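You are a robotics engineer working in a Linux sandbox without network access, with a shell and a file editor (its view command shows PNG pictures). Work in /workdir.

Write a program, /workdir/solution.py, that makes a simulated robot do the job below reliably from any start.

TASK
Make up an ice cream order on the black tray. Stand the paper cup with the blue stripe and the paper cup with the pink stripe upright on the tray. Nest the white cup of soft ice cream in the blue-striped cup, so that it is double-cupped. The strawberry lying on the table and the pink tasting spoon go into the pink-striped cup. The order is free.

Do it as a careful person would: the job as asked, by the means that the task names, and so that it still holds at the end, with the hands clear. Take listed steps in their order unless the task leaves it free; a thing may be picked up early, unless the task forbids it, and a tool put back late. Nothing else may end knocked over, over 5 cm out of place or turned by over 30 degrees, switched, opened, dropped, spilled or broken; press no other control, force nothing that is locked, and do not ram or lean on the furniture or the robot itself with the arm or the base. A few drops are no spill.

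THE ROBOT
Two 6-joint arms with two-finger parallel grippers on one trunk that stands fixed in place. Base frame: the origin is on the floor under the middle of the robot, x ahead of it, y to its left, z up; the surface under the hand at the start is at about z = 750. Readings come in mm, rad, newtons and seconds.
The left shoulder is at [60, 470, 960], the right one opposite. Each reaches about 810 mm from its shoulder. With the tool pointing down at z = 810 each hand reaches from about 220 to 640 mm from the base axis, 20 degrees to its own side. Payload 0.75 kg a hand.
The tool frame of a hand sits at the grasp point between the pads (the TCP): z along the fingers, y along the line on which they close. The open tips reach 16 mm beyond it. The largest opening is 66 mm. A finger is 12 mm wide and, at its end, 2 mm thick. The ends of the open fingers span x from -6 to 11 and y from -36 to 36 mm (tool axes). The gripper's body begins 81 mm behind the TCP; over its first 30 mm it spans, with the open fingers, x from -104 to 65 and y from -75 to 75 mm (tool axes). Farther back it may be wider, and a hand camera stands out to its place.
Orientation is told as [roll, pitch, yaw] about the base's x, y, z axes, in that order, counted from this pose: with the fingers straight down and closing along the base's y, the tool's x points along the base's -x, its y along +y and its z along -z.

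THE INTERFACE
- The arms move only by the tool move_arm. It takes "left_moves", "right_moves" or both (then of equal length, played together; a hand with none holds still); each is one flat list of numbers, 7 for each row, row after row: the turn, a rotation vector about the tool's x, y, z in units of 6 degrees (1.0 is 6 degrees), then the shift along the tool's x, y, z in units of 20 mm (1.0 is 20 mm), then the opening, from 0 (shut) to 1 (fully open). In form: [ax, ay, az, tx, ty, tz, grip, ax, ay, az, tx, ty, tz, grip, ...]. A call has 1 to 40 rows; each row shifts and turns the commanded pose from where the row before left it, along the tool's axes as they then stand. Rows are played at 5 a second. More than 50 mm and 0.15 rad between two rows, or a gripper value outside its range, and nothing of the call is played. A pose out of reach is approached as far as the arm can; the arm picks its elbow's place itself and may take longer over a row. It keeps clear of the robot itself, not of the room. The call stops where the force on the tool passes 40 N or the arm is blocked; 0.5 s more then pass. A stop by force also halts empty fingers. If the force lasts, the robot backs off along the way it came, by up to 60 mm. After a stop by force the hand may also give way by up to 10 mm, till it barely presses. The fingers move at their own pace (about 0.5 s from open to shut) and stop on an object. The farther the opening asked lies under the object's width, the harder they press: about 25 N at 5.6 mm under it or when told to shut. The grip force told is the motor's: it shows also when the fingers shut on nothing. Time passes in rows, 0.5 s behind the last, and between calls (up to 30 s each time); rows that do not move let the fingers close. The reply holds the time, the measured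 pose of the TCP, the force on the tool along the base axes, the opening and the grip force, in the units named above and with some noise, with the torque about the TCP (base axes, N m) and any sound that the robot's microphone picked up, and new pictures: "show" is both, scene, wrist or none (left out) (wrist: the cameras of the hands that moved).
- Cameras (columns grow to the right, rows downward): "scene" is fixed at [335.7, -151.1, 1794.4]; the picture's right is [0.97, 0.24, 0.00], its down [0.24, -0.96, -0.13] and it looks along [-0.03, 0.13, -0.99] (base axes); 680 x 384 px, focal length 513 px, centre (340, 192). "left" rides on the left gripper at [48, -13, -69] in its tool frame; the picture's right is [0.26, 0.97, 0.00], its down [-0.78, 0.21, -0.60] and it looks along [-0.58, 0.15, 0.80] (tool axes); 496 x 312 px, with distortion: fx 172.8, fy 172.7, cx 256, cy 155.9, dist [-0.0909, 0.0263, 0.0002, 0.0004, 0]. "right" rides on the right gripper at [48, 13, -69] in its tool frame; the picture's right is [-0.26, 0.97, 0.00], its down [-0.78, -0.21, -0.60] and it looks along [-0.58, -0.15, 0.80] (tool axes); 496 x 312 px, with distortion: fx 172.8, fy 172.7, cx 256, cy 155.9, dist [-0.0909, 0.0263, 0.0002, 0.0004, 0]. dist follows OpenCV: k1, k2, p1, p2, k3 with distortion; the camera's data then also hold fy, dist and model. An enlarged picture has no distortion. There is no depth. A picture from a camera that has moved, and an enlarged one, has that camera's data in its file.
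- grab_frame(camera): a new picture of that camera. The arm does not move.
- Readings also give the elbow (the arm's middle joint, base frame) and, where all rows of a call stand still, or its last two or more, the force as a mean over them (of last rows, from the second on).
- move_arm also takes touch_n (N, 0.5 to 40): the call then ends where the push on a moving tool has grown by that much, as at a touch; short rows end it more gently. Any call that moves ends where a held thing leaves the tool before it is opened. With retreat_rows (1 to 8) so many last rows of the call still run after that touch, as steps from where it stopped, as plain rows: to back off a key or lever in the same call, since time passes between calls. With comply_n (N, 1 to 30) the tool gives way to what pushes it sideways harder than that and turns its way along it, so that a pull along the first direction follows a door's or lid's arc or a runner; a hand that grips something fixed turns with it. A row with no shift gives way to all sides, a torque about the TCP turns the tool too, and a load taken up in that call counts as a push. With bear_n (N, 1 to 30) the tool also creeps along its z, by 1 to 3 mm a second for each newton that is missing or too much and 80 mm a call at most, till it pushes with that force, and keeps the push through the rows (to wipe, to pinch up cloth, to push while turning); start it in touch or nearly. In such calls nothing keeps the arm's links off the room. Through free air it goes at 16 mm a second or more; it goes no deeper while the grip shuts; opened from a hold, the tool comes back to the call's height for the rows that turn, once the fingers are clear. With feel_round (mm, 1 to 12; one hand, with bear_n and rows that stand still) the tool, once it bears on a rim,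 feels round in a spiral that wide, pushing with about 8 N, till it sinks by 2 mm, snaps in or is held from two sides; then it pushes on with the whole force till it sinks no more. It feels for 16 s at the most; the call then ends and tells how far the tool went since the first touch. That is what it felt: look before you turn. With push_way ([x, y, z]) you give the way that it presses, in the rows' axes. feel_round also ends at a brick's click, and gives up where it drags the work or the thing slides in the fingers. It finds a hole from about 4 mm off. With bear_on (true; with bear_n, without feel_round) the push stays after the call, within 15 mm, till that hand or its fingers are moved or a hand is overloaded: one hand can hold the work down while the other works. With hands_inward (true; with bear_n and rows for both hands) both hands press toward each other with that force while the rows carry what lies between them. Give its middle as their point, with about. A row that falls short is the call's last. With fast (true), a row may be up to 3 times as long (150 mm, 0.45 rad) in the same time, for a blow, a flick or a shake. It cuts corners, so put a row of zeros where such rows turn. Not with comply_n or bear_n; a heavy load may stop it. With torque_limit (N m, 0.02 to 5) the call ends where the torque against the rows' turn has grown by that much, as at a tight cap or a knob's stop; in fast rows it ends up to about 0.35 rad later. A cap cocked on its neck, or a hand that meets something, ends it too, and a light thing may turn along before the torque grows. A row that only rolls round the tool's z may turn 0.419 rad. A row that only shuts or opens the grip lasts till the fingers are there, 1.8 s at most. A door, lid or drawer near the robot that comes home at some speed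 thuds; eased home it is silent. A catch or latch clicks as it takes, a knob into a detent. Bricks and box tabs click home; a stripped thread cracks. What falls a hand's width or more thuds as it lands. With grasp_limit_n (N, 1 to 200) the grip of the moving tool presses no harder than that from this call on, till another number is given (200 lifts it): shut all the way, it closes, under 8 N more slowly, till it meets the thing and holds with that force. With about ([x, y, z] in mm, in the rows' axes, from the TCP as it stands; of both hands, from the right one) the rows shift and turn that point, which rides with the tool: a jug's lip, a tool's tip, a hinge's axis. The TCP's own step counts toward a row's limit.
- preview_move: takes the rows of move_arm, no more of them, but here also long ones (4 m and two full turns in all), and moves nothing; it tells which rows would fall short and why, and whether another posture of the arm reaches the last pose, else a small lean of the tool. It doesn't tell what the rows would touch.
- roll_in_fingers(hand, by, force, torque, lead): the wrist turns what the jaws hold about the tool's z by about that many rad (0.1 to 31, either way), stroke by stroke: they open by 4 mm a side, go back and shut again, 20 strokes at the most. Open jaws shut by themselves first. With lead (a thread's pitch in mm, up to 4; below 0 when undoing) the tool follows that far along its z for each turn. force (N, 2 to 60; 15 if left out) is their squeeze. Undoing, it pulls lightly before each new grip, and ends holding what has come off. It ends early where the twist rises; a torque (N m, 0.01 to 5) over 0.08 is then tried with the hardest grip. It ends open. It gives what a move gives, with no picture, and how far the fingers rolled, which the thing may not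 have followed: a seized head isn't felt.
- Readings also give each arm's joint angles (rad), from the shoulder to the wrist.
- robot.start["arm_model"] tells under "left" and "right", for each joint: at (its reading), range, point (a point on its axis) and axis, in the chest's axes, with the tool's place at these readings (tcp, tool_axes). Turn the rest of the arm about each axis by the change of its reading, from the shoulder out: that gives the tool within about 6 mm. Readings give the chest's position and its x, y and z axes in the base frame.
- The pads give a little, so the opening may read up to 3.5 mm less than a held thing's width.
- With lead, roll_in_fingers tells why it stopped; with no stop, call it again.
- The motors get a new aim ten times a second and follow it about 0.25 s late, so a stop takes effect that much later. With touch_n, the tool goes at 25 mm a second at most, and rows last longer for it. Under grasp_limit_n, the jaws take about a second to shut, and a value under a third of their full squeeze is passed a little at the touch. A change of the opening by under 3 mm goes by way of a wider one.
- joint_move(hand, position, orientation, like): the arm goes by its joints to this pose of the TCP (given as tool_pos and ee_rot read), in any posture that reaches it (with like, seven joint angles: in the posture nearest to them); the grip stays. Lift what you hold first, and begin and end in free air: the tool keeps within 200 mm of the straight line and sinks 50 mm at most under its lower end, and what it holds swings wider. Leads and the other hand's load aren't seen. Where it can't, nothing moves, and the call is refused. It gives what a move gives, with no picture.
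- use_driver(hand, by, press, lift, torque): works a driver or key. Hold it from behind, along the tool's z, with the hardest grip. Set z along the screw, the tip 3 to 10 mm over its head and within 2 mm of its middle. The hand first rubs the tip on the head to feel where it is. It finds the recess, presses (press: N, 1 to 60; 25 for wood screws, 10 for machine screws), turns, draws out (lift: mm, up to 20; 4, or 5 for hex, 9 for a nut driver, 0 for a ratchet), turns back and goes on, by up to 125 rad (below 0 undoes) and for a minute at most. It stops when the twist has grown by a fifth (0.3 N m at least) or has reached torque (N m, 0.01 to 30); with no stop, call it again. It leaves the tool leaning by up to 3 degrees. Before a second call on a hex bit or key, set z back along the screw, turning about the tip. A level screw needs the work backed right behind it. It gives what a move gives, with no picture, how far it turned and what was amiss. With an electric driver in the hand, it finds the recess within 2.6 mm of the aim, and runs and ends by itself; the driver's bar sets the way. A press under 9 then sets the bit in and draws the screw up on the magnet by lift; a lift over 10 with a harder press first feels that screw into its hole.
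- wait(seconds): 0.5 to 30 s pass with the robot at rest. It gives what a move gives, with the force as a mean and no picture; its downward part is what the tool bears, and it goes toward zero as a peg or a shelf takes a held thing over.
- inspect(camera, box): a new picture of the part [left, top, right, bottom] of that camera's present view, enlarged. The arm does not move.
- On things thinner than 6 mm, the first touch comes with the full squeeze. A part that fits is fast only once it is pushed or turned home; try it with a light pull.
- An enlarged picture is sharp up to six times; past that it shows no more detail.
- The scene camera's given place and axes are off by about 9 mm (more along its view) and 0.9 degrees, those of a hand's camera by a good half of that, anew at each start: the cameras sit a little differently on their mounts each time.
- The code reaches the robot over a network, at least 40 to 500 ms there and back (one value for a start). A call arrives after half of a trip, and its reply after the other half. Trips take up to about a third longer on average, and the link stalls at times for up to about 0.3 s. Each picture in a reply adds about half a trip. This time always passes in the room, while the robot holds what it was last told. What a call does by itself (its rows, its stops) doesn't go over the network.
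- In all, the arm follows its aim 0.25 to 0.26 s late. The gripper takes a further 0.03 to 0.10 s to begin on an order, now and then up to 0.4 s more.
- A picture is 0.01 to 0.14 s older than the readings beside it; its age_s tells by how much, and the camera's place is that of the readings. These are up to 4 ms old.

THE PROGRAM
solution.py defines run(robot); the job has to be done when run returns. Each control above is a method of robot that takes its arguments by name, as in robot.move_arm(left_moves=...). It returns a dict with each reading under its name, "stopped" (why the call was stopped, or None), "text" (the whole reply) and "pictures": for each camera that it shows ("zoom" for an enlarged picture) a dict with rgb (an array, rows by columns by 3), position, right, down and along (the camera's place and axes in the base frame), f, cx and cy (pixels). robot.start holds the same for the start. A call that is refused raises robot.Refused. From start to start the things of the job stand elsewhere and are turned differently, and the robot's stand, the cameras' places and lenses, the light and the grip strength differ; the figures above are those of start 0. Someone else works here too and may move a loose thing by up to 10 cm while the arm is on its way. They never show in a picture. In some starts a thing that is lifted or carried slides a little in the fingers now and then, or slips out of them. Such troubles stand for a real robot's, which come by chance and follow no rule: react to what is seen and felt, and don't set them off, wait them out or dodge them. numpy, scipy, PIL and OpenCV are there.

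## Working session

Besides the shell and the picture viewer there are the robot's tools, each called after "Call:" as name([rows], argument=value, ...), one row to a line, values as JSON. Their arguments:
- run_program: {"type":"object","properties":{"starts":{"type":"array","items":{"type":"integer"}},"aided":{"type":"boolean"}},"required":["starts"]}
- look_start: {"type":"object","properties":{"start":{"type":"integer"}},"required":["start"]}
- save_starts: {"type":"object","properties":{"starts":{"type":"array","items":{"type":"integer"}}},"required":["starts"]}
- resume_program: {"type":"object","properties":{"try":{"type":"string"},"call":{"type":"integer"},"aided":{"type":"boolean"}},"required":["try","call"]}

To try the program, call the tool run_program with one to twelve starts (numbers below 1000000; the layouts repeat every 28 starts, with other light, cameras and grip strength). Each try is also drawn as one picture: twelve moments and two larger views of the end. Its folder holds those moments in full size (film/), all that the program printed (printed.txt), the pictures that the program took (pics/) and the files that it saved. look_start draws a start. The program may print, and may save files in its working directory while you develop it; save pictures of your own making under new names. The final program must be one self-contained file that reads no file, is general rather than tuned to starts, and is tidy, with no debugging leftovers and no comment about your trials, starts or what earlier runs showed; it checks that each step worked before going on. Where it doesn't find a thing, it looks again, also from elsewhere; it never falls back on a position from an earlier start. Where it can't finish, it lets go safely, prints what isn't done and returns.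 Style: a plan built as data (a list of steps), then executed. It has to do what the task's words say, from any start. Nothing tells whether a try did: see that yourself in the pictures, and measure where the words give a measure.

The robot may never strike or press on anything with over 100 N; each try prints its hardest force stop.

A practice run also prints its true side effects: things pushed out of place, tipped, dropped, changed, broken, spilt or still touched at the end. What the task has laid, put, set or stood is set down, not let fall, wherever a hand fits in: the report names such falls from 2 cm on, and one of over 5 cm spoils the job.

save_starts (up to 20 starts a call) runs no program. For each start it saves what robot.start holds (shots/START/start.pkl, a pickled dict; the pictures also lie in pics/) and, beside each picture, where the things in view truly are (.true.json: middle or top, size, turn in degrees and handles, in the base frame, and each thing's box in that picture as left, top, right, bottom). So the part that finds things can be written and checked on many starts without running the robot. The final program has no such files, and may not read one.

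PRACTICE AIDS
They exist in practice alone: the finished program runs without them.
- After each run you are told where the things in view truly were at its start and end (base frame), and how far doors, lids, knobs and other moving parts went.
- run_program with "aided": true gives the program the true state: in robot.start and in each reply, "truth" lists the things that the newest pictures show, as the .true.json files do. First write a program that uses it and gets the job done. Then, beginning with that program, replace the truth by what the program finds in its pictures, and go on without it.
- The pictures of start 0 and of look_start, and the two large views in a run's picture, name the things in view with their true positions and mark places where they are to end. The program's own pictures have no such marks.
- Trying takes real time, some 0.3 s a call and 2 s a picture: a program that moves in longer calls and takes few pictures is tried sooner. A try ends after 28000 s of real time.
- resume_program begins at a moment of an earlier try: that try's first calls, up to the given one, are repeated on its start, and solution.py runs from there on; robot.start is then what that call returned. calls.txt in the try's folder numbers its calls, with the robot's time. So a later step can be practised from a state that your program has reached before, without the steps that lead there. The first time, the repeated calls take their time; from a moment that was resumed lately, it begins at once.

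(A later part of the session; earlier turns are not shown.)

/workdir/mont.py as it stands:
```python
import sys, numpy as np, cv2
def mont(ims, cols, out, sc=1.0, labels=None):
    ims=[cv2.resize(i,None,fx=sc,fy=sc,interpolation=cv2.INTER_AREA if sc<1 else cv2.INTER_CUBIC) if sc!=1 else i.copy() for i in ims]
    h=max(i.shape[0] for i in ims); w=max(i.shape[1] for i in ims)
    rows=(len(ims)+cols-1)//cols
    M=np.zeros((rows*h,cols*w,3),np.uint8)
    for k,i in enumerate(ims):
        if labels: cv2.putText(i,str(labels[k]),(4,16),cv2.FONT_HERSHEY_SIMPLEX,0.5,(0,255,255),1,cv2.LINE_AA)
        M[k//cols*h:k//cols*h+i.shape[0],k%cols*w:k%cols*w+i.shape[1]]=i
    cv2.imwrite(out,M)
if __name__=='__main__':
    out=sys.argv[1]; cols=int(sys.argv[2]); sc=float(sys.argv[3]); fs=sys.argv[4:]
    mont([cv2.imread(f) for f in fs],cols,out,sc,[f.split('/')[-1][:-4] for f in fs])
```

```bash
cd /workdir && cat src/g_things.py
```

```text
# A way to hold a thing, in the thing's own frame: the tool's axes, its TCP, and the way back out of the grip.
Grip = namedtuple("Grip", "axes tcp back cost")
# A tool pose, with the offsets from it at which the straight ways in and out begin and end.
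Pose = namedtuple("Pose", "tcp axes way_in way_out cost")
# An obstacle: a rounded box that stands on the table.
Block = namedtuple("Block", "x y yaw half_x half_y radius top")

HEADINGS = np.radians(np.arange(0, 360, 10))
CLUTTER = TABLE + 12
LIFT = 32.0


def stacked(items):
    """One tuple of arrays from a list of like tuples."""
    return type(items[0])(*(np.array(column, float) for column in zip(*items)))


def chosen(batch, index):
    return type(batch)(*(column[index] for column in batch))


def grip_at(tips, axes, back, cost):
    return Grip(axes, tips - axes @ TIPS, np.array(back, float), cost)


def poses_for(grip, places, attitudes, way_in=None, way_out=None, cost=0.0):
    """The tool's poses where a gripped thing has these places and attitudes. A way that isn't given is the
    grip's own."""
    def turned(vector):
        return (attitudes @ vector[..., None])[..., 0]

    tcp = places + turned(grip.tcp)
    ways = (np.broadcast_to(turned(grip.back) if way is None else way, tcp.shape) for way in (way_in, way_out))
    return Pose(tcp, attitudes @ grip.axes, *ways, np.broadcast_to(cost, len(tcp)))


class Thing:
    """Something on the table. `place` is None while it isn't found; `holder` is the thing that it stands
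    in or on; `leeway` is how far it may have been moved since it was seen. `slant` is the range of angles
    from the vertical, in degrees, from which it is seen well."""
    height, slant = 0.0, (0, 55)

    def __init__(self, name, place=None):
        self.name, self.place, self.yaw, self.holder, self.leeway = name, place, 0.0, None, 0.0

    def blocks(self):
        return []

    def marks(self):
        """Points that have to be in a picture for the thing to be seen well."""
        return self.place + self.body @ about_z(self.yaw).T

    def picks(self):
        """Every way to pick the thing up: the number of the grip, and the pose, of each."""
        return np.arange(len(self.grips.cost)), poses_for(self.grips, self.place, about_z(self.yaw), None, LIFT * UP, self.grips.cost)

    def grasp(self, arm, grip):
        arm.fingers(self.shut_width, 6, grasp_limit_n=self.force)

    def grip_now(self, arm):
        """How the hand holds the thing now; None if it doesn't."""
        return arm.grip if self.held_width[0] < arm.opening < self.held_width[1] and arm.squeeze > 1.5 else None

    def placings(self, grip, target, spot):
        """Every way to set the thing down as it was picked up, at a spot in the target's frame."""
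        place = target.place + about_z(target.yaw) @ spot + (self.height + 1.5) * UP
        attitudes = about_z(HEADINGS)
        above = CUP_HEIGHT - NESTING + 12 if isinstance(target, Cup) else LIFT - 4
        return poses_for(grip, place, attitudes, above * UP, attitudes @ grip.back + 6 * UP)

    def width_to_let_go(self, opening, target):
        return self.open_width


class Tray(Thing):
    def blocks(self):
        return [Block(*self.place[:2], self.yaw, *TRAY_SIZE, 0, CLUTTER)]

    def carries(self, point):
        return self.place is not None and (np.abs((point - self.place) @ about_z(self.yaw))[:2] < TRAY_SIZE - 10).all()

    def sight(self, view, world, middle, reach):
        score = 0
        if self.place is not None:
            pose, score = fit_tray(view, np.append(self.place[:2], self.yaw))
        if score < 0.5:
            pose, score = fit_tray(view, guess_tray(view))
            pose[2] = self.yaw + (pose[2] - self.yaw + np.pi / 2) % np.pi - np.pi / 2
        if score >= 0.5:
            self.place, self.yaw = np.append(pose[:2], TRAY_FLOOR), pose[2]
        return score >= 0.5


def cup_grips(table):
    """Grips from the side, below the rim, for rows of the fingers' tilt, their depth under the rim and a cost."""
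    return stacked([grip_at([3, 0, 71 - depth], tool_axes(0, np.radians(tilt)), [-48, 0, 0], cost)
                    for tilt, depth, cost in table])


class Cup(Thing):
    """An empty paper cup; its place is the middle of its foot."""
    slant, kind, least_score = (0, 80), "empty", 0.48
    open_width = FULLY_OPEN
    grips = cup_grips([(25, 34, 2.5), (35, 33, 1.0), (45, 32, 0.2), (55, 30, 0.0), (63, 24, 1.0)])
    body = np.vstack([circle(FOOT_RADIUS, 0.0, AROUND), circle(RIM_RADIUS, CUP_HEIGHT, AROUND)])

    def __init__(self, name, place=None, colour=None):
        super().__init__(name, place)
        self.colour, self.spoon_yaw = colour, None

    def blocks(self):
        x, y, z = self.place
        blocks = [Block(x, y, 0, 0, 0, RIM_RADIUS, z + CUP_HEIGHT)]
        if self.spoon_yaw is not None:
            blocks.append(Block(*(self.place - circle(42, 0, self.spoon_yaw))[:2], 0, 0, 0, 12, z + 104))
        return blocks

    def picks(self):
        numbers, headings = (a.ravel() for a in np.meshgrid(np.arange(len(self.grips.cost)), HEADINGS))
        grips = chosen(self.grips, numbers)
        return numbers, poses_for(grips, self.place, about_z(headings), None, LIFT * UP, grips.cost)

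    def grasp(self, arm, grip):
        """Dents the cup by a few millimetres; twice as much would crease it."""
        height = (grip.tcp + grip.axes @ TIPS)[2]
        arm.fingers(2 * (FOOT_RADIUS + WALL_SLOPE * height) - 4.0, 7, grasp_limit_n=7)

    def grip_now(self, arm):
        """The squeeze is too light to be felt, so it goes by where the hand camera shows the stripe."""
        view, (tcp, axes) = arm.snapshot(), arm.pose
        heights = np.arange(5.0, 70)[:, None]
        front = circle(FOOT_RADIUS + WALL_SLOPE * heights + 1.5, heights, np.pi + np.linspace(-0.3, 0.3, 7))
        tint, _ = view.sample(tints(view), tcp + (front - arm.grip.tcp) @ arm.grip.axes @ axes.T)
        stripe = heights[is_stripe(tint, self.colour).mean(1) > 0.5]
        if 5 < len(stripe) < 22 and np.ptp(stripe) < 22:
            grip = arm.grip._replace(tcp=arm.grip.tcp - (stripe.mean() - STRIPE_HEIGHT) * UP)
            return grip if (grip.tcp + grip.axes @ TIPS)[2] < 60 else None
        return None

    def sightings(self, view, middle, reach, z, kind=None):
        return [cup for cup in find_cups(view, middle[:2], reach, z, kind or self.kind) if cup[1] > self.least_score]

    def shows_in_place(self, view):
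        foot, score = fit_cup(Edges(view, 0.9, 0.12), self.place, self.kind, 1.2)
        return score > 0.45 and np.linalg.norm(foot - self.place) < 5.5

    def sight(self, view, world, middle, reach):
        if world["white cup"].holder is self:
            return world["white cup"].sight(view, world, middle, reach)
        others = [cup.place for cup in world.cups() if cup is not self]
        for within in sorted({min(reach, 20), reach}):
            for foot, _ in self.sightings(view, middle, within, world.floor_at(middle)):
                colour = stripe_colour(view, foot) or self.colour
                if all(np.linalg.norm((foot - other)[:2]) > 55 for other in others) and self.colour in (None, colour):
                    self.stand_at(foot, world)
                    self.colour = colour
                    return True
        return False

    def stand_at(self, foot, world):
        self.place, self.holder = np.append(foot[:2], world.floor_at(foot)), world.base_at(foot)


class IceCream(Cup):
    """The white cup of soft ice cream."""
    slant, kind, least_score = (32, 80), "full", 0.36
    shut_width, held_width, force = 57.0, (57.5, 65), 12
    grips = cup_grips([(35, 22, 3.0), (45, 22, 0.7), (55, 22, 0.0), (63, 22, 0.7)])
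    grasp, grip_now = Thing.grasp, Thing.grip_now

    def blocks(self):
        x, y, z = self.place
        return [Block(x, y, 0, 0, 0, RIM_RADIUS, z + 82), Block(x, y, 0, 0, 0, 22, z + 108)]

    def sight(self, view, world, middle, reach):
        floor = world.floor_at(middle)
        found = [(score, foot, False) for foot, score in self.sightings(view, middle, reach, floor)]
        found += [(score + 0.2, foot, True) for foot, score in self.sightings(view, middle, reach, floor, "double")
                  if stripe_colour(view, foot) == "blue"]
        if found:
            _, foot, nested = max(found, key=lambda cup: cup[0])
            self.stand_at(foot, world)
            if nested:
                world["blue cup"].stand_at(foot, world)
                self.place, self.holder = self.place + NESTING * UP, world["blue cup"]
        return bool(found)


class Loose(Thing):
    """A thing that lies on the table and is to go into the pink cup."""
    stalk = None

    @property
    def slant(self):
        return (0, 25) if isinstance(self.holder, Cup) else (0, 50)

    def marks(self):
        return self.holder.marks() if isinstance(self.holder, Cup) else super().marks()

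    def blocks(self):
        if isinstance(self.holder, Cup):
            return []
        half = np.abs(self.body).max(0)
        return [Block(*self.place[:2], self.yaw, half[0] - half[1], 0, half[1], self.place[2] + half[2])]

    def sight(self, view, world, middle, reach):
        mask = colour_mask(view, self.colour)
        for cup in world.cups():
            mask &= ~view.covered_by(cup.place + cup.body * [1.08, 1.08, 1])
        for place, yaw, misfit in find_shapes(view, mask, self.body, self.height, world.floor_at, self.tolerance, self.stalk):
            if misfit < 1 and (np.abs(place - middle)[:2] < reach).all():
                self.place, self.yaw, self.holder = place, yaw, world.base_at(place)
                return True
        cup = world["pink cup"]
        if cup.place is not None and area_in_cup(view, cup.place, self.colour) > self.least_area:
            self.place, self.holder = cup.place, cup
            return True
        return False

    def shows_in_place(self, view):
        inner = self.place + 0.7 * (self.marks() - self.place)
        coloured, seen = view.sample(colour_mask(view, self.colour).astype(np.float32), inner[None])
        return seen.mean() > 0.15 and coloured[seen].mean() > 0.55

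    def placings(self, grip, target, spot):
        return self.into(grip, target) if isinstance(target, Cup) else super().placings(grip, target, spot)

    def width_to_let_go(self, opening, target):
        return opening + self.slack if isinstance(target, Cup) else self.open_width


class Spoon(Loose):
    """The pink tasting spoon; its x runs toward the bowl."""
    colour, height, tolerance, least_area = "pink", 3.0, 2.5, 70
    open_width, held_width, force, slack = 26.0, (3.5, 13), 15, 13
    body = np.vstack([circle(1, 0, AROUND) * [16.5, 12.5, 0] + [37.5, 0, 1], [[-54, -4.5, 0], [-54, 4.5, 0]],
                      [[x, 0, 0] for x in (-30, -10, 10)]])
    grips = stacked([grip_at([-31, 0, 4.8 * np.sin(lean) - 4.5], axes, -40 * axes[:, 2], cost + 0.1 * spin + 45 * roll ** 2)
                     for lean, cost in zip(np.radians([0, 12, 25, 35]), (0.8, 0.2, 0.0, 0.6)) for spin in (0, np.pi)
                     for roll in np.radians([0, -10, 10, -18, 18]) for axes in [turn([roll, 0, 0]) @ tool_axes(0, lean, spin)]])

    def picks(self):
        """The fingers stop short of the table, and feel for it as they shut."""
        numbers, poses = super().picks()
        short = 4 + self.open_width / 2 * np.abs(poses.axes[:, 2, 1:2])
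        return numbers, poses._replace(tcp=poses.tcp - short * poses.axes[..., 2])

    def grasp(self, arm, grip):
        arm.pinch_up([self.open_width, 14, 0], self.force)

    def sight(self, view, world, middle, reach):
        found, cup = super().sight(view, world, middle, reach), world["pink cup"]
        if found and self.holder is cup:
            yaws = np.radians(np.arange(0, 360, 4))
            handles = cup.place + circle(np.array([-27, -31, -35, -39]), np.array([60, 67, 74, 81]), yaws[:, None])
            pink = cv2.GaussianBlur(colour_mask(view, "pink").astype(np.float32), (0, 0), 1.5)
            cup.spoon_yaw = yaws[share_of(view, pink, handles).argmax()]
        return found

    def into(self, grip, cup):
        """Bowl down, just over the cup's floor, with the handle about to lean on the rim."""
        headings, leans = (a.ravel() for a in np.meshgrid(HEADINGS, np.radians([23, 32])))
        attitudes = about_z(headings) @ about_y(np.pi / 2 - leans)
        end = cup.place + circle(63 * np.tan(leans) - 27.5, 9.0, headings)
        return poses_for(grip, end - 54 * attitudes[..., 0], attitudes, 78 * UP, cost=3 * (leans - leans.min()))


def berry_grips():
    """Grips about the strawberry's widest part from all sides above it, as long as both tips clear the table."""
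    grips = []
    for tilt in np.radians([0, 12, 20, 26, 31, 36, 45, 55]):
        for heading in AROUND if tilt else [0]:
            along = tool_axes(heading, tilt)[:, 2]
            across = np.cross(along, [1, 0, 0]) / np.linalg.norm(along[1:])
            for twist in np.radians([0, 20, -20, 40, -40, 180, 200, 160, 220, 140]):
                axes = np.column_stack([np.cross(across, along), across, along]) @ about_z(twist)
                if abs(axes[2, 1]) < 0.46:
                    cost = 1.2 * tilt ** 2 + 7 * axes[2, 1] ** 2 + 7 * axes[0, 1] ** 2
                    grips.append(grip_at([-1, 0, 0] + 4.5 * along, axes, -45 * along, cost))
    return stacked(grips)


class Strawberry(Loose):
    """Its x runs from its tip to its stalk, and its place is the middle of its widest part."""
    colour, height, tolerance, least_area = "red", 15.0, 1.8, 90
    open_width, shut_width, held_width, force, slack = 46.0, 0.0, (22, 43), 6, 5
    body = np.vstack([circle(radius, along, AROUND)[:, [2, 0, 1]] * [1, 1, 0.9] for along, radius in (
        (11, 8), (9, 12.5), (5, 16), (0, 17), (-8, 14.5), (-16, 9.5), (-22, 5), (-25, 1))]) @ about_y(-0.3).T
    stalk = circle(4.0, 12.0, AROUND[::3])[:, [2, 0, 1]] @ about_y(-0.3).T
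    grips = berry_grips()

    def into(self, grip, cup):
        """As deep as the fingers fit into the cup, with a spoon's handle between them."""
        headings, tilts, spins = (a.ravel() for a in np.meshgrid(HEADINGS, np.radians([0, 12, 22]), [0, np.pi]))
        axes = tool_axes(headings, tilts, spins)
        outline = (self.body - grip.tcp) @ grip.axes - TIPS
        off_middle = np.clip((outline[:, 0].min() + outline[:, 0].max()) / 2, -4, 4)
        depth = 14 - 1.1 * max(np.ptp(outline[:, 1]) - 34, 0)
        tcp = cup.place + 71 * UP + axes @ ([-off_middle, 0, depth] - TIPS)
        cost = 8 * tilts ** 2 + (0 if cup.spoon_yaw is None else 5 * np.sin(headings - cup.spoon_yaw) ** 4)
        return Pose(tcp, axes, -50 * axes[..., 2], -50 * axes[..., 2], cost)


class World(dict):
    """What is known of the things of the job, by name, and of the other cups that stand about."""

    def __init__(self):
        things = [Thing("table", TABLE * UP), Tray("tray"), Cup("pink cup", colour="pink"), Cup("blue cup", colour="blue"),
                  IceCream("white cup"), Spoon("spoon"), Strawberry("strawberry")]
        super().__init__((thing.name, thing) for thing in things)
        self.other_cups = []

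    def found(self):
        return [thing for thing in [*self.values(), *self.other_cups] if thing.place is not None]

    def missing(self):
        return [thing for thing in self.values() if thing.place is None]

    def cups(self):
        return [thing for thing in self.found() if isinstance(thing, Cup)]

    def base_at(self, point):
        return self["tray"] if self["tray"].carries(np.append(point[:2], 0)) else self["table"]

    def floor_at(self, point):
        return self.base_at(point).place[2]

    def blocks(self, but=()):
        """The obstacles, without those things and what is in them."""
        cups = [thing for thing in but if isinstance(thing, Cup)]
        return [block._replace(radius=block.radius + thing.leeway) for thing in self.found()
                if thing not in but and thing.holder not in cups for block in thing.blocks()]

    def note_move(self, thing, target, grip, pick, placing):
        """Notes where a thing and what is in it are after it was carried from one pose to another."""
        before, after = pick.axes @ grip.axes.T, placing.axes @ grip.axes.T
        place, yaw = placing.tcp - after @ grip.tcp, np.arctan2(after[1, 0], after[0, 0])
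        for content in self.found():
            if content.holder is thing:
                content.place = content.place + place - thing.place
        if isinstance(thing, Cup) and thing.spoon_yaw is not None:
            thing.spoon_yaw += yaw - np.arctan2(before[1, 0], before[0, 0])
        if isinstance(thing, Spoon) and isinstance(target, Cup):
            target.spoon_yaw = yaw
        thing.place, thing.yaw, thing.holder = place, yaw, target

    def take_in(self, view):
        """Searches a whole picture for all that isn't found yet."""
        middle, reach = np.array([520.0, 0, TABLE]), 620
        if self["tray"].place is None:
            self["tray"].sight(view, self, middle, reach)
        if self["white cup"].place is None:
            self["white cup"].sight(view, self, middle, reach)
        for foot, _ in Cup("cup").sightings(view, middle, reach, TABLE):
            if all(np.linalg.norm((foot - cup.place)[:2]) > 55 for cup in self.cups()):
                self.other_cups.append(Cup("cup", colour=stripe_colour(view, foot)))
                self.other_cups[-1].stand_at(foot, self)
        self.name_cups()
        for thing in self.missing():
            if isinstance(thing, Loose):
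                thing.sight(view, self, middle, reach)

    def name_cups(self):
        for cup in [cup for cup in self.other_cups if cup.colour]:
            named = self[cup.colour + " cup"]
            if named.place is None:
                named.stand_at(cup.place, self)
                self.other_cups.remove(cup)
```

```bash
cd /workdir && cat src/h_plan.py src/i_work.py
```

```text
JOINTS_LOW = np.array([-2.2, -1.7, 0.55, -2.95, 0.2, -2.95])
JOINTS_HIGH = np.array([2.2, 1.17, 2.8, 2.95, 2.1, 2.95])
FLAT_THINGS = Block(0, 0, 0, 2000, 2000, 0, CLUTTER)


def fixtures(arm):
    """The plate that the arms stand on, and their feet."""
    x, y, _ = arm.shift
    return [Block(x - 100, y, 0, 276, 620, 0, 837)] + [Block(*(shoulder[:2] + [x, y]), 0, 0, 0, radius, top)
                                                       for shoulder in SHOULDER.values() for radius, top in ((105, 880), (70, 1040))]


def clearance(points, blocks):
    """The least distance, up to 60 mm, from each set of points (..., M, 3) to the blocks."""
    least = np.full(points.shape[:-2], 60.0)
    low, high = points.reshape(-1, 3).min(0) - 60, points.reshape(-1, 3).max(0) + 60
    for block in blocks:
        size = np.hypot(block.half_x, block.half_y) + block.radius
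        if block.top > low[2] and (block[:2] > low[:2] - size).all() and (block[:2] < high[:2] + size).all():
            flat = np.abs((points[..., :2] - block[:2]) @ about_z(block.yaw)[:2, :2]) - (block.half_x, block.half_y)
            beside = np.hypot(*np.moveaxis(np.maximum(flat, 0), -1, 0)) + np.minimum(flat.max(-1), 0) - block.radius
            above = points[..., 2] - block.top
            distance = np.where(np.minimum(beside, above) > 0, np.hypot(beside, above), np.maximum(beside, above))
            least = np.minimum(least, distance.min(-1))
    return least


def carried(points, tcp, axes):
    """Points of the tool frame at each of the poses."""
    return tcp[..., None, :] + points @ np.swapaxes(axes, -1, -2)


def posture_cost(q):
    """Grows toward the joints' ends and toward full stretch; infinite beyond them."""
    margin = np.minimum(q - JOINTS_LOW, JOINTS_HIGH - q)
    cost = (np.maximum(1 - margin[..., 3:] / 0.3, 0) ** 2).sum(-1) + (np.maximum(stretch(q) - 515, 0) / 30) ** 2
    return np.where((margin > 0).all(-1) & (stretch(q) < 589), cost + 0.1 * np.abs(q[..., 3]), np.inf)


def pose_costs(world, arm, poses, width, moving=None, near=None, load=np.zeros((0, 3)), slack=0.0):
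    """What speaks against each pose and its ways in and out: the posture, and how close the hand comes to
    things. Fingers and load may come close to the things in `near`, and then to the table as well. Poses
    that are worse than the best by more than `slack` may be left infinite."""
    stops = poses.tcp + np.array([0 * poses.tcp, poses.way_in, poses.way_out])
    costs = poses.cost + posture_cost(arm.joints(stops, poses.axes)).max(0)
    fingers = finger_points(width).reshape(-1, 3)
    everything = world.blocks([moving]) + fixtures(arm) + [FLAT_THINGS]
    others = everything if near is None else world.blocks([moving, *near]) + fixtures(arm)
    result = np.full(len(costs), np.inf)
    order = np.argsort(costs)[:np.isfinite(costs).sum()]
    for part in (order[k:k + 16] for k in range(0, len(order), 16)):
        if costs[part[0]] > result.min() + slack:
            break
        at, axes = stops[:, part], poses.axes[part]
        room = np.minimum(clearance(carried(HAND_BODY, at, axes), everything), clearance(carried(fingers, at, axes), others)).min(0)
        if len(load):
            room = np.minimum(room, clearance(carried(load, at[:2], axes), others).min(0))
        result[part] = np.where(room > 5, costs[part] + (np.maximum(26 - room, 0) / 10) ** 2, np.inf)
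    return result


def from_here(arm, poses, weight):
    """The poses, each dearer by how far the joints have to turn to get there."""
    turning = np.abs(arm.joints(poses.tcp, poses.axes) - arm.q).max(-1)
    return poses._replace(cost=poses.cost + weight * np.nan_to_num(turning))


def way_through(arm, corners, goal):
    """Poses along five corners, one a row. The tool turns between the second and the fourth as its joints
    would, except that a cup stays upright, and it is drawn in where the arm would be too stretched."""
    spin = 1.3 * max(angle_between(arm.pose[1], forward(arm.side, goal)[1]), np.abs(goal - arm.q)[3:].max())
    corners = np.column_stack([corners, [0, 0, 0.5, 1, 1]])
    rows = []
    for a, b in zip(corners, corners[1:]):
        count = max(np.linalg.norm(b[:3] - a[:3]) / (15 if arm.held else 24), (b[3] - a[3]) * spin / 0.12)
        rows += list(np.linspace(a, b, int(count) + 2)[int(a[3] == 0.5 or count < 0.5):])
    tcp, share = np.split(np.array(rows), [3], axis=1)
    axes = forward(arm.side, arm.q + share * (goal - arm.q))[1]
    if isinstance(arm.held, Cup):
        axes = turn(turning_onto(axes @ arm.grip.axes[2], UP)) @ axes
    wrist = tcp - arm.shift - HAND * axes[..., 2] - SHOULDER[arm.side]
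    allowed = np.sqrt(np.maximum(max(545, stretch(arm.q), stretch(goal)) ** 2 - wrist[:, 2:] ** 2, 0))
    tcp[:, :2] -= wrist[:, :2] * np.maximum(1 - allowed / np.linalg.norm(wrist[:, :2], axis=1, keepdims=True), 0)
    return tcp, axes


def route(world, arm, tcp, axes):
    """Joint angles, one a row, of a way to a pose that keeps clear of everything: low with something in
    the hand, so that it can't fall far, and over everything with an empty hand."""
    here, goal = arm.pose[0], arm.joints(tcp, axes)
    points = np.vstack([HAND_BODY, *finger_points(arm.opening), arm.load()])
    blocks = world.blocks([arm.held]) + fixtures(arm) + [FLAT_THINGS]
    distance, (low, high) = np.linalg.norm((tcp - here)[:2]), sorted((here[2], tcp[2]))
    aside = np.cross(UP, tcp - here) / max(distance, 1)
    liked = low if arm.held else (low + high) / 2 if distance < 130 else max((low + high) / 2, TABLE + 160)
    options = [(height, swerve) for height in {low, liked, *(high + np.array([0, 15, 35, 60, 90, 125, 165]))}
               for swerve in (0, -40, 40, -90, 90, -150, 150)] * bool(np.isfinite(goal).all())
    best = -12, None
    for height, swerve in sorted(options, key=lambda option: abs(option[0] - liked) * (4 if arm.held else 2) + abs(option[1])):
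        rise = height if height >= high else low
        corners = [here, [*here[:2], max(here[2], rise)], np.append((here + tcp)[:2] / 2, height) + swerve * aside,
                   [*tcp[:2], max(tcp[2], rise)], tcp]
        if not arm.held and height < high and distance >= 130:
            corners[1][2], corners[3][2] = max(here[2], height), max(tcp[2], height)
        way = way_through(arm, np.array(corners), goal)
        q = arm.joints(*way)
        if (q > JOINTS_LOW - 0.08).all() and (q < JOINTS_HIGH + 0.04).all() and np.abs(np.diff(q, axis=0)).max() < 0.3:
            room = clearance(carried(points, *way), blocks)
            needed = [room[k] - 3 + 0.12 * np.linalg.norm(way[0] - way[0][k], axis=1) for k in (0, -1)]
            spare = (room - np.minimum(np.min(needed, 0), 19)).min()
            if spare >= 0:
                return q
            best = max(best, (spare, q), key=lambda option: option[0])
    if best[1] is None:
        raise Trouble(f"the {arm.side} arm finds no free way to {np.round(tcp)}")
    return best[1]


def share_shown(arm, marks, tcp, axes):
    """The share of the marks that the hand camera shows from each pose."""
    local = ((marks - tcp[:, None]) @ axes - arm.mount[0]) @ arm.mount[1]
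    free = cv2.erode(arm.open_view(), np.ones((9, 9), np.uint8), borderValue=0)
    shown = cv2.remap(free, arm.camera.pixels_of_local(local).astype(np.float32), None, cv2.INTER_NEAREST)
    return (shown * (local[..., 2] > 0.3 * np.linalg.norm(local, axis=-1))).mean(1)


def vantage(world, arm, thing, tcp, axes, slant, least_distance):
    """A pose near the given one from which the hand camera sees the whole of a thing, or None."""
    marks = thing.marks()[::2]
    slants, azimuths, distances = (a.ravel() for a in np.meshgrid(
        np.radians(np.arange(slant[0], slant[1] + 1, 8)), AROUND, least_distance + np.array([0, 35, 75, 125, 190])))
    cameras = marks.mean(0) + distances[:, None] * circle(np.sin(slants), np.cos(slants), azimuths)
    sight_lines = marks[::3, None] + np.linspace(0.1, 0.8, 8)[:, None] * (cameras[:, None, None] - marks[::3, None])
    blocks = world.blocks([thing, thing.holder, arm.held, world["tray"]]) + fixtures(arm)
    costs = distances / 150 + (np.maximum(slants - 1, 0) / 0.3) ** 2
    costs += 5 * (clearance(sight_lines, blocks) < 0).mean(1)
    options = []
    for share in [0] if isinstance(arm.held, Cup) else [0, 0.5, 1]:
        for yaw in (0, -0.5, 0.5, -1.2, 1.2):
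            there = about_z(yaw) @ turn(share * turning_onto(axes[:, 2], -UP)) @ axes
            places = cameras - there @ arm.mount[0]
            hidden = 1 - share_shown(arm, marks, places, there)
            cost = costs + 15 * hidden + np.linalg.norm(places - tcp, axis=1) / 70 + 1.5 * angle_between(there, axes)
            options += [Pose(places[k], there, np.zeros(3), np.zeros(3), cost[k]) for k in np.nonzero(hidden < 0.25)[0]]
    if options:
        costs = pose_costs(world, arm, stacked(options), arm.opening, arm.held, load=arm.load())
        return options[costs.argmin()] if costs.min() < np.inf else None


# A step of the plan: that arm moves the thing to a spot in the target's frame.
Step = namedtuple("Step", "side thing target spot")
Choice = namedtuple("Choice", "cost pose grip placing", defaults=(None, None, None))


def best_placing(world, arm, step, grip, weight=0.0):
    thing, target = world[step.thing], world[step.target]
    poses = from_here(arm, thing.placings(grip, target, step.spot), weight)
    load = (thing.body - grip.tcp) @ grip.axes
    costs = pose_costs(world, arm, poses, thing.open_width, thing, [target, target.holder], load)
    return Choice(costs.min(), chosen(poses, costs.argmin()))


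def best_pick(world, arm, step, weight=0.0):
    """The cheapest way to pick a thing up from which the step can be finished."""
    thing = world[step.thing]
    numbers, poses = thing.picks()
    costs = pose_costs(world, arm, from_here(arm, poses, weight), thing.open_width, near=[thing, thing.holder], slack=5)
    best, tried = Choice(np.inf), set()
    for k in np.argsort(costs):
        if costs[k] >= best.cost or len(tried) == 20:
            break
        if numbers[k] not in tried:
            tried.add(numbers[k])
            grip = chosen(thing.grips, numbers[k])
            placing = best_placing(world, arm, step, grip)
            if costs[k] + placing.cost < best.cost:
                best = Choice(costs[k] + placing.cost, chosen(poses, k), grip, placing.pose)
    return best


JOBS = {"spoon": "pink cup", "strawberry": "pink cup", "pink cup": "tray", "blue cup": "tray", "white cup": "blue cup"}
ASIDE = "pink cup aside"
ORDERS = [order for pink in (["spoon", "strawberry", "pink cup"], ["spoon", "pink cup", "strawberry"],
                             ["pink cup", "spoon", "strawberry"], [ASIDE, "spoon", "strawberry", "pink cup"])
          for order in (pink + ["blue cup", "white cup"], ["blue cup", "white cup"] + pink)]
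TRAY_SPOTS = [np.array([along, across, 0.0]) for along in (-65, 65) for across in (0, -20, 20)]
UNDONE = 1000.0


def jobs_left(world):
    return [name for name, target in JOBS.items() if world[name].place is None or world[name].holder is not world[target]]


def free_spots(world, thing, middle):
    """Spots on the table with room for a thing, the best first."""
    spots = level_grid((300, -330), (541, 331), 0.0, 30.0).reshape(-1, 3)
    room = clearance(spots[:, None] + TABLE * UP + circle(RIM_RADIUS, 0.0, AROUND), world.blocks([thing]))
    costs = np.linalg.norm(spots[:, :2] - middle[:2], axis=1) - 5 * room
    return [spots[k] for k in np.argsort(costs) if room[k] > 15]


def cheapest(world, arms, steps):
    """The cheapest of some steps: its cost, a list with it, and the world after it."""
    choices = [(best_pick(world, arms[step.side], step), step) for step in steps]
    choice, step = min(choices, key=lambda pair: pair[0].cost, default=(Choice(np.inf), None))
    if choice.cost == np.inf:
        return UNDONE, [], world
    world = copy.deepcopy(world)
    world.note_move(world[step.thing], world[step.target], choice.grip, choice.pose, choice.placing)
    return choice.cost, [step], world


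def plan_job(world, arms, job, spots):
    """Cost, steps and outcome of one job. What no arm can do alone, one puts between the arms for the other."""
    name = "pink cup" if job == ASIDE else job
    if world[name].place is None or world[JOBS[name]].place is None:
        return UNDONE, [], world
    direct = [Step(side, name, JOBS[name], spots.get(name, NESTING * UP)) for side in arms]
    cost, steps, outcome = cheapest(world, arms, direct * (job != ASIDE))
    if steps:
        return cost, steps, outcome
    between = free_spots(world, world[name], np.array([370, 0]))[:1]
    cost, steps, outcome = cheapest(world, arms, [Step(side, name, "table", spot) for spot in between for side in arms])
    more, further, outcome = cheapest(outcome, arms, direct) if steps and job != ASIDE else (0, [], outcome)
    return (cost + more + 5, steps + further, outcome) if cost + more < UNDONE else (UNDONE, [], world)


def tray_arrangements(world, arms):
    """Pairs of spots on the tray for the two cups, those that the arms reach most easily first."""
    def cost(thing, spot):
        if world["tray"].place is None or thing.place is None:
            return 0
        poses = thing.placings(chosen(thing.grips, -2), world["tray"], spot)
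        return abs(spot[1]) / 60 + min(UNDONE, *(posture_cost(arm.joints(poses.tcp, poses.axes)).min() + max(
            SIGN[side] * thing.place[1] / 50, 0) for side, arm in arms.items()))

    pairs = [{"pink cup": pink, "blue cup": blue} for pink in TRAY_SPOTS for blue in TRAY_SPOTS if pink[0] != blue[0]]
    return sorted(pairs, key=lambda spots: sum(cost(world[name], spots.get(name, spots["blue cup"]))
                                               for name in ("pink cup", "blue cup", "white cup")))


def build_plan(world, arms, jobs):
    """The list of steps that does as many of the jobs as can be done, in the easiest order."""
    plans = []
    for spots in tray_arrangements(world, arms)[:9]:
        known = {(): (0.0, [], world)}
        for rank, order in enumerate(ORDERS):
            order = tuple(job for job in order if job in jobs or job == ASIDE and "pink cup" in jobs)
            for k, job in enumerate(order):
                if order[:k + 1] not in known:
                    cost, steps, state = known[order[:k]]
                    more, further, state = plan_job(state, arms, job, spots)
                    known[order[:k + 1]] = cost + more, steps + further, state
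            plans.append((known[order][0] + 0.3 * rank, known[order][1]))
            if plans[-1][0] < 1.5 * len(jobs):
                return plans[-1][1]
        if min(cost for cost, _ in plans) < 4 * len(jobs):
            break
    return min(plans, key=lambda plan: plan[0])[1]
# Poses for the left hand, mirrored for the right: x, y, z and the heading in which its camera looks.
PARKED = (300, 500, 1050, -0.3)
OVERLOOKS = [(270, 300, 960, -0.65), (470, 260, 970, -0.5), (300, 130, 970, 0.3), (330, 400, 970, 0.2)]
MOVED, MOVED_AT_MOST = 8.0, 100.0


def mirrored(side, station):
    x, y, z, heading = station
    return np.array([x, -SIGN[side] * y, z]), tool_axes(-SIGN[side] * heading, 0)


class Worker:
    """Looks over the table and carries out steps, one arm at a time, with the other one parked."""

    def __init__(self, robot):
        self.robot, self.world, self.stripe_offset = robot, World(), None
        self.arms = {side: Arm(robot, side) for side in SIGN}
        self.busy = self.way_back = None

    def travel(self, arm, tcp, axes):
        arm.follow(route(self.world, arm, tcp, axes))

    def take_turn(self, arm):
        """Parks every arm but this one."""
        for other in self.arms.values():
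            if other.command is None:
                other.jump(*mirrored(other.side, PARKED))
            elif other is self.busy and other is not arm:
                self.travel(other, *mirrored(other.side, PARKED))
        self.busy = arm

    def scene(self):
        """A picture from the scene camera, with its true pose and without the parts that an arm hides."""
        view = View(self.robot.grab_frame(camera="scene")["pictures"]["scene"])
        for arm in self.arms.values():
            for body in arm.bodies():
                view.usable[view.covered_by(body)] = 0
        offset = level_by_stripes(view, np.array([500.0, 0]), np.array([350, 600]), 0.015, 10)
        if self.stripe_offset is None:
            self.stripe_offset = offset
        elif offset is not None:
            view.place[0] += stripe_slip(self.stripe_offset - offset)
        return view

    def enlarged(self, view, point):
        """The scene camera's view of a point and its surroundings, five times as large."""
        size = np.array(view.rgb.shape[1::-1])
        corner = np.clip(view.pixels(point) - size / 10, 0, size * 0.8)
        zoom = View(self.robot.inspect(camera="scene", box=np.append(corner, corner + size / 5).astype(int).tolist())["pictures"]["zoom"])
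        zoom.place, zoom.axes = view.place, view.axes
        return zoom

    def look_at(self, arm, thing, tcp, axes, slant=None):
        """Finds a thing anew with the hand camera, from near a pose and else from farther off. Till then
        the hand keeps clear of wherever the thing may have been moved to."""
        for distance in (130, 230, 320):
            thing.leeway = MOVED_AT_MOST * (thing.holder is self.world["table"] or not arm.held and isinstance(thing, Cup))
            try:
                pose = vantage(self.world, arm, thing, tcp, axes, slant or thing.slant, distance)
                if pose:
                    self.travel(arm, pose.tcp, pose.axes)
            finally:
                thing.leeway = 0.0
            if pose and thing.sight(arm.look(self.stripe_offset), self.world, thing.place, MOVED_AT_MOST + 15):
                return True
        return False

    def glance(self, but):
        """Notes from the scene camera where the things on the table are now."""
        view, world = self.scene(), self.world
        for thing in world.values():
            if thing.place is not None and thing is not but and thing.holder is world["table"]:
                thing.sight(view, world, thing.place, MOVED_AT_MOST + 15)

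    def align(self, arm, view):
        """Brings the arm's y, which the stripes don't tell, into line with that of the cups already found."""
        for kind in ("empty", "full"):
            misses = [cup.place[1] - foot[1] for cup in self.world.cups() if cup.kind == kind and view.grain(cup.place) < 4.5
                      for foot, _ in cup.sightings(view, cup.place, 22, cup.place[2])[:1] if abs(cup.place[0] - foot[0]) < 8]
            if misses:
                arm.shift[1] += np.median(misses)
                view.place[1] += np.median(misses)
                return

    def survey(self):
        """Finds all things afresh: with the scene camera, then with the hand cameras from more and more places."""
        self.take_turn(None)
        self.world = world = World()
        view = self.scene()
        world.take_in(view)
        berry = world["strawberry"]
        if berry.place is not None and not isinstance(berry.holder, Cup):
            berry.sight(self.enlarged(view, berry.place), world, berry.place, 30)
        for number, station in enumerate(OVERLOOKS):
            for arm in self.arms.values():
                if world.missing() or not arm.sightings:
                    self.take_turn(arm)
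                    self.travel(arm, *mirrored(arm.side, station))
                    view = arm.look(self.stripe_offset)
                    self.align(arm, view)
                    if number:
                        world.take_in(view)
                    self.look_closer(arm, view, 650 if number else 480)

    def look_closer(self, arm, view, farthest):
        """Tells the cups on this arm's side apart by their stripes, and looks into the pink one."""
        world = self.world
        cups = [cup for cup in [*world.other_cups, world["white cup"]]
                if cup.place is not None and 0 <= -SIGN[arm.side] * cup.place[1] < farthest]
        for cup in sorted(cups, key=lambda cup: (isinstance(cup, IceCream), abs(cup.place[1]))):
            if world["blue cup"].place is None or world["pink cup"].place is None and cup.kind == "empty":
                if not (view.grain(cup.place) < 2.5 and cup.sight(view, world, cup.place, 20) and cup.colour):
                    self.look_at(arm, cup, *arm.pose, slant=(40, 56))
                world.name_cups()
        pink, unseen = world["pink cup"], [thing for thing in world.missing() if isinstance(thing, Loose)]
        if unseen and pink.place is not None and SIGN[arm.side] * pink.place[1] < 60:
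            if self.look_at(arm, pink, *arm.pose, slant=(0, 24)):
                view = arm.look(self.stripe_offset)
                for thing in unseen:
                    thing.sight(view, world, pink.place, 300)

    def in_place(self, arm, thing):
        """Takes a last look at a thing, from where the hand is about to go in."""
        if isinstance(thing, Tray):
            place = thing.place
            return thing.sight(self.scene(), self.world, place, 0) and np.linalg.norm(thing.place - place) < MOVED
        return thing is self.world["table"] or thing.shows_in_place(arm.look(self.stripe_offset))

    def close_in(self, arm, thing, choose):
        """Goes in to the pose at a thing that `choose` finds best. It looks on the way, and goes back to look
        again if the last look doesn't show the thing in its place."""
        def choice():
            result = choose()
            if result.cost == np.inf:
                raise Trouble(f"the {arm.side} hand can't get at the {thing.name}")
            return result, result.pose

        for attempt in range(4):
            (best, pose), before, unmoved = choice(), thing.place, False
            if isinstance(thing, (Cup, Loose)):
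                if not self.look_at(arm, thing, pose.tcp + pose.way_in, pose.axes):
                    raise Trouble(f"the {thing.name} is no longer where it was")
                (best, pose), unmoved = choice(), attempt and np.linalg.norm(thing.place - before) < MOVED
            grip = arm.grip
            self.travel(arm, pose.tcp + pose.way_in, pose.axes)
            arm.settle(pose.tcp + pose.way_in, pose.axes, 3, 2)
            if self.in_place(arm, thing) or unmoved:
                self.check_hold(arm)
                tcp = pose.tcp + (pose.axes @ ((arm.grip.tcp - grip.tcp) @ grip.axes) if arm.held else 0)
                self.way_back = pose.tcp + pose.way_in, pose.axes
                arm.line(tcp, pose.axes, 9)
                arm.settle(tcp, pose.axes, 1.5, 3)
                return best._replace(pose=pose._replace(tcp=tcp))
        raise Trouble(f"the {thing.name} can't be seen in its place")

    def go_out(self, arm, pose):
        self.way_back = pose.tcp + pose.way_out, pose.axes
        arm.line(*self.way_back, 10)
        arm.settle(*self.way_back, 6, 2)
        self.way_back = None

    def carry_out(self, step):
        world, arm = self.world, self.arms[step.side]
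        thing, target = world[step.thing], world[step.target]
        self.take_turn(arm)
        arm.fingers(thing.open_width)
        pick = self.close_in(arm, thing, lambda: best_pick(world, arm, step, 0.7))
        thing.grasp(arm, pick.grip)
        arm.held, arm.grip = thing, pick.grip
        self.go_out(arm, pick.pose)
        self.check_hold(arm)
        self.glance(but=thing)
        placing = self.put_down(arm, step)
        world.note_move(thing, target, arm.grip, pick.pose, placing)
        if not (self.look_at(arm, thing, *arm.pose) and thing.holder is target):
            raise Trouble(f"the {thing.name} didn't end up where it should")

    def check_hold(self, arm):
        if arm.held and not arm.holds():
            raise Trouble(f"the {arm.held.name} isn't in the {arm.side} hand")

    def put_down(self, arm, step):
        thing, target = arm.held, self.world[step.target]
        pose = self.close_in(arm, target, lambda: best_placing(self.world, arm, step, arm.grip, 0.7)).pose
        arm.held = None
        arm.fingers(thing.width_to_let_go(arm.opening, target), 5)
        self.go_out(arm, pose)
        return pose

    def set_aside(self, arm):
        """Backs out, and sets down on the table what the hand still holds."""
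        if arm.held and not arm.holds():
            arm.held = None
        if not arm.held:
            arm.fingers(min(arm.width, arm.opening) + 18)
        if self.way_back:
            way_back, self.way_back = self.way_back, None
            arm.line(*way_back, 10)
        if arm.held:
            for spot in free_spots(self.world, arm.held, arm.pose[0]):
                step = Step(arm.side, arm.held.name, "table", spot)
                if best_placing(self.world, arm, step, arm.grip).cost < 8:
                    self.put_down(arm, step)
                    break

    def let_go(self):
        """After trouble: frees the hand and raises it clear."""
        arm = self.busy
        for _ in range(3 if arm else 0):
            try:
                self.set_aside(arm)
                tcp, axes = arm.pose
                return arm.line(np.append(tcp[:2], max(tcp[2], TABLE + 150)), axes, 15)
            except Trouble as trouble:
                print(f"While letting go: {trouble}.")


def run(robot):
    worker, failures = Worker(robot), Counter()
    for _ in range(12):
        step = None
        try:
            worker.survey()
            plan = build_plan(worker.world, worker.arms, [job for job in jobs_left(worker.world) if failures[job] < 4])
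            if not plan:
                break
            for step in plan:
                worker.carry_out(step)
        except Trouble as trouble:
            print(f"Trying again: {trouble}.")
            failures[step and step.thing] += 1
            worker.let_go()
    worker.take_turn(None)
    for job in jobs_left(worker.world):
        print(f"Not done: the {job} is not in its place ({JOBS[job]}).")
```

```bash
cd /workdir && cat dev.py sm.sh lg.py load.py show.py; ls runs | tail -20; ls w shots | head -80
```

```text
# ---- development logging ----
import pickle, time, traceback
np.set_printoptions(precision=1, suppress=True, linewidth=220)
D = dict(views=[], last=None, n=0, truth=[], log=[])
NAMES = {'blue cup': 'blue striped paper cup', 'pink cup': 'pink striped paper cup', 'white cup': 'small white ice cream cup', 'strawberry': 'strawberry', 'tray': 'serving tray', 'spoon': 'tasting spoon'}
def truth_of(name, near=None):
    c = [t for t in D['truth'] if t['name'] == NAMES.get(name) or name == 'cup' and 'cup' in t['name']]
    if name == 'spoon' and near is None: near = np.array([300, 0, 750])
    if near is not None: c.sort(key=lambda t: np.linalg.norm(np.array(t['centre'][:2]) - near[:2]))
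    return c[0] if c else None
class Logged:
    def __init__(s, r): s._r = r; s.start = r.start; s.Refused = r.Refused
    def __getattr__(s, n):
        f = getattr(s._r, n)
        def g(**k):
            rep = f(**k); D['n'] += 1; D['last'] = rep
            if rep.get('pictures'): D['truth'] = rep.get('truth', [])
            if rep.get('stopped'): print('   !! call', D['n'], n, rep['stopped'][:200])
            for line in rep['text'].split('\n'):
                if 'sound' in line or 'heard' in line or 'thud' in line: print('   !! call', D['n'], line[:200])
            D['log'].append((n, k, {a: b for a, b in rep.items() if a not in ('pictures', 'arm_model')}))
            return rep
        return g
def keep(v, name, **k):
    v.number = len(D['views']); D['views'].append(dict(view={a: b for a, b in v.__dict__.items() if a != 'tints'}, truth=D['truth'], name=f"{len(D['views'])} c{D['n']} {name}", **k))
def patch(cls, name):
    old = getattr(cls, name)
    def deco(f):
        setattr(cls, name, lambda *a, **k: f(old, *a, **k))
    return deco
@patch(Arm, 'look')
def _(old, arm, off):
    n = len(arm.sightings); before = arm.pose[0]; v = old(arm, off)
    keep(v, arm.side, pose=arm.pose, opening=arm.opening, mount=arm.mount, held=arm.held and arm.held.name, grip=arm.held and tuple(arm.grip))
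    msg = f"  [{v.number} c{D['n']}] {arm.side} look at tcp {arm.pose[0]} " + (f"corr {arm.pose[0]-before}" if len(arm.sightings) > n else 'NOT LEVELLED')
    if arm.held:
        t = truth_of(arm.held.name, arm.pose[0]); att = arm.pose[1] @ arm.grip.axes.T
        mid = arm.pose[0] - att @ arm.grip.tcp + att[:, 2] * {'white cup': 54, 'spoon': 0, 'strawberry': 0}.get(arm.held.name, 35.5)
        if t: msg += f" | held {arm.held.name} model-true {mid - t['centre']} tilt {t['tilt']} op {arm.opening} sq {arm.squeeze}"
    print(msg); return v
@patch(Arm, 'holds')
def _(old, arm):
    before = arm.grip; D['snap'] = None; r = old(arm)
    if D['snap'] is None and arm.held.name != 'x': arm.snapshot()
    t = truth_of(arm.held.name, arm.pose[0]); att = arm.pose[1] @ arm.grip.axes.T
    mid = arm.pose[0] - att @ arm.grip.tcp + att[:, 2] * {'white cup': 54, 'spoon': 0, 'strawberry': 0}.get(arm.held.name, 35.5)
    print(f"  [{D['snap'].number} c{D['n']}] holds {arm.held.name}: {r} refit {arm.grip.tcp - before.tcp} turn {np.degrees(angle_between(arm.grip.axes, before.axes)):.0f} op {arm.opening} sq {arm.squeeze} tcp {arm.pose[0]}" + (f" model-true {mid - t['centre']} tilt {t['tilt']} vs {np.degrees(np.arccos(att[2, 2])):.0f}" if t else ''))
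    return r
@patch(Arm, 'snapshot')
def _(old, arm):
    v = D['snap'] = old(arm); keep(v, arm.side + ' snap', pose=arm.pose, opening=arm.opening, mount=arm.mount, held=arm.held and arm.held.name, grip=arm.held and tuple(arm.grip)); return v
@patch(Arm, 'pinch_up')
def _(old, arm, *a):
    n = len(D['log']); p = arm.pose[0] - arm.read_pose[0]; print('    pinch from', arm.pose[0]); old(arm, *a)
    for _, k, r in D['log'][n:]: print('       ', r[arm.side + '_tool_pos'] + p, 'F', r[arm.side + '_contact_force'], 'op', r[arm.side + '_opening'], r[arm.side + '_gripper_force'], 't', r['clock'])
@patch(Worker, 'scene')
def _(old, w):
    v = old(w); keep(v, 'scene'); print(f"  [{v.number} c{D['n']}] scene, offset", w.stripe_offset); return v
@patch(Worker, 'enlarged')
def _(old, w, view, point):
    v = old(w, view, point); keep(v, 'zoom'); return v
def logged_sight(old, thing, view, world, middle, reach):
    D['score'] = None; before = thing.place; ok = old(thing, view, world, middle, reach)
    t = truth_of(thing.name, thing.place); msg = f"      {thing.name}: " + ('found' if ok else 'NOT FOUND') + f" {D['score']}"
    if ok: msg += f" {thing.place} in {thing.holder and thing.holder.name} {getattr(thing, 'colour', '') if thing.name == 'cup' else ''}" + ('' if before is None else f" moved {np.linalg.norm(thing.place - before):.1f}")
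    if ok and t and not isinstance(thing.holder, Cup) or ok and t and isinstance(thing, Cup):
        msg += f" err {(thing.place - t['centre'])[:2]}"
        if not isinstance(thing, Cup): msg += f" yaw err {(np.degrees(thing.yaw) - t['yaw'] + 90 * isinstance(thing, Tray) + 180) % 360 - 180:.0f}"
    if t and (not ok or t['tilt'] > 3 or isinstance(thing.holder, Cup)): msg += f" true {t['centre']} tilt {t['tilt']} z {t['foot_top_z']}"
    print(msg); return ok
for c in (Tray, Cup, IceCream, Loose): patch(c, 'sight')(logged_sight)
_find_cups, _find_shapes, _fit_tray, _area = find_cups, find_shapes, fit_tray, area_in_cup
def find_cups(*a):
    r = _find_cups(*a); D['score'] = [round(float(c[1]), 2) for c in r[:3]]; return r
def find_shapes(*a):
    r = _find_shapes(*a); D['score'] = [round(float(c[2]), 2) for c in r[:3]]; return r
def fit_tray(*a):
    r = _fit_tray(*a); D['score'] = round(float(r[1]), 2); return r
def area_in_cup(*a):
    r = _area(*a); D['score'] = (D['score'], int(r)); return r
@patch(Worker, 'carry_out')
def _(old, w, step):
    print(f"STEP {step.side} {step.thing} -> {step.target} {step.spot} (call {D['n']}, t {D['last'].get('clock')})"); return old(w, step)
@patch(Worker, 'survey')
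def _(old, w):
    print(f"SURVEY (call {D['n']})"); old(w); print('   missing', [t.name for t in w.world.missing()], 'left', jobs_left(w.world), 'others', [c.place[:2] for c in w.world.other_cups], 'shift', [a.shift for a in w.arms.values()])
@patch(Arm, 'fingers')
def _(old, arm, width, rows=3, **k):
    old(arm, width, rows, **k); tilt = np.degrees(np.arccos(-arm.pose[1][2, 2]))
    print(f"    c{D['n']} fingers {width:.0f}: opening {arm.opening} squeeze {arm.squeeze} tcp {arm.pose[0]} tilt {tilt:.0f} stretch {stretch(arm.q):.0f}")
@patch(Arm, 'settle')
def _(old, arm, tcp, axes, tol, tries):
    e = arm.pose[0] - tcp; old(arm, tcp, axes, tol, tries)
    if np.linalg.norm(arm.pose[0] - tcp) > 1.5 * tol or np.linalg.norm(e) > 7: print(f"    c{D['n']} settle({tol}) {e} -> {arm.pose[0] - tcp}")
_fit_cup = fit_cup
def fit_cup(*a):
    r = _fit_cup(*a); D['fit'] = (r[0] - a[1], round(float(r[1]), 2)); return r
@patch(Worker, 'in_place')
def _(old, w, arm, thing):
    D['fit'] = None; r = old(w, arm, thing); t = truth_of(thing.name, thing.place)
    print(f"      in place {thing.name}: {r} {D['fit']}", t and (thing.place - t['centre'])[:2]); return r
_run = run
def run(robot):
    t = time.time()
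    for side in SIGN:
        if side not in robot.start.setdefault('pictures', {}): robot.start['pictures'].update(robot.grab_frame(camera=side)['pictures'])
    try: _run(Logged(robot))
    finally:
        pickle.dump(D['views'], open('views.pkl', 'wb')); pickle.dump(D['log'], open('log.pkl', 'wb')); print('wall', round(time.time() - t), 'calls', D['n'])
#!/bin/bash
# short digest of a run's log
for r in "$@"; do echo "=== $r"; grep -v "look at tcp.*corr [^|]*$\|scene, offset\|tray: found\|in place .*True\|cup: found\|spoon: found\|strawberry: found" runs/$r*/printed.txt | cut -c1-${W:-175} | sed 's/; the commanded pose is now.*//; s/move_arm stopped in //'; done
import pickle,sys,glob,numpy as np
np.set_printoptions(precision=2,suppress=True,linewidth=200)
L=pickle.load(open(glob.glob(f'runs/{sys.argv[1]}*/log.pkl')[0],'rb'))
for k in range(int(sys.argv[2]),int(sys.argv[3])+1):
    n,a,r=L[k-1]
    side='left' if 'left_moves' in a or a.get('hand')=='left' else 'right'
    rows=np.reshape(a.get(side+'_moves',[]),(-1,7))
    print(k,n,side,len(rows),{x:y for x,y in a.items() if 'moves' not in x and x not in('position','orientation','like')}, 'sum shift',rows[:,3:6].sum(0)*20, 'grip',rows[-1:,6]*66)
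    if side+'_tool_pos' in r: print('     t',r.get('clock'),'pos',r[side+'_tool_pos'],'rot',r[side+'_ee_rot'],'F',r[side+'_contact_force'],'T',r[side+'_ft_torque'],'op',r[side+'_opening'],'sq',r[side+'_gripper_force'],r.get('stopped'))
    if len(sys.argv)>4: print(r['text'])
import glob,pickle,json,sys,time
for f in sorted(glob.glob('/workdir/src/[a-y]_*.py')): exec(compile(open(f).read(),f,'exec'))
from mont import mont
np.set_printoptions(precision=1, suppress=True, linewidth=200)
def V(d):
    v=View.__new__(View); v.__dict__=dict(d['view']); v.tints=None; return v
def draw(v,im,lines,sc,col=(0,0,255)):
    for c,p in lines:
        for uv in v.pixels(c):
            for q in uv: cv2.circle(im,tuple(((q+.5)*sc*16-8).round().astype(int)),16,col,-1,cv2.LINE_AA,4)
from load import *
run=sys.argv[1]; D=pickle.load(open(glob.glob(f'runs/{run}*/views.pkl')[0],'rb'))
sc=float(sys.argv[2]); cols=int(sys.argv[3])
ims=[cv2.cvtColor(np.where(D[int(k)]['view']['usable'][...,None]>0,D[int(k)]['view']['rgb'],D[int(k)]['view']['rgb']//2+np.uint8([0,0,60])),cv2.COLOR_RGB2BGR) for k in sys.argv[4:]]
mont(ims,cols,'t.png',sc,[D[int(k)]['name'] for k in sys.argv[4:]])
004_start0
004_start1
005_start5
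006_start5
007_start5
008_start5
009_start5
010_start5
011_start1
011_start15
012_start5
013_start112
013_start113
013_start119
013_start121
014_start119
015_start119
016_start119
017_start113
017_start119
shots:
0
1
10
11
12
13
14
15
16
17
18
19
2
20
21
22
23
24
25
26
27
3
4
5
6
7
8
9

w:
F.pkl
a.png
b.png
fric.pkl
hand.pkl
m0.txt
m1.png
m1.txt
m2.png
m2a.txt
m2b.txt
ms.png
mt.png
rows.npy
sc0.png
sc18.png
sc27.png
sc9.png
scene.pkl
src_old
```

```bash
cd /workdir && python3 lg.py runs/017_start119 55 63 1 2>&1 | cut -c1-260; echo; python3 lg.py runs/017_start119 119 126 1 2>&1 | cut -c1-260; sed -n 56,64p runs/017_start119/calls.txt | cut -c1-300
```

```text
Traceback (most recent call last):
  File "/workdir/lg.py", line 3, in <module>
    L=pickle.load(open(glob.glob(f'runs/{sys.argv[1]}*/log.pkl')[0],'rb'))
                       ~~~~~~~~~~~~~~~~~~~~~~~~~~~~~~~~~~~~~~~~~^^^
IndexError: list index out of range

Traceback (most recent call last):
  File "/workdir/lg.py", line 3, in <module>
    L=pickle.load(open(glob.glob(f'runs/{sys.argv[1]}*/log.pkl')[0],'rb'))
                       ~~~~~~~~~~~~~~~~~~~~~~~~~~~~~~~~~~~~~~~~~^^^
IndexError: list index out of range
56 152.2 s move_arm
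57 153.3 s move_arm
58 154.4 s move_arm
59 156.3 s move_arm
60 158.2 s move_arm
61 162.6 s move_arm
62 163.7 s move_arm
63 172.5 s move_arm
64 174.0 s move_arm
```

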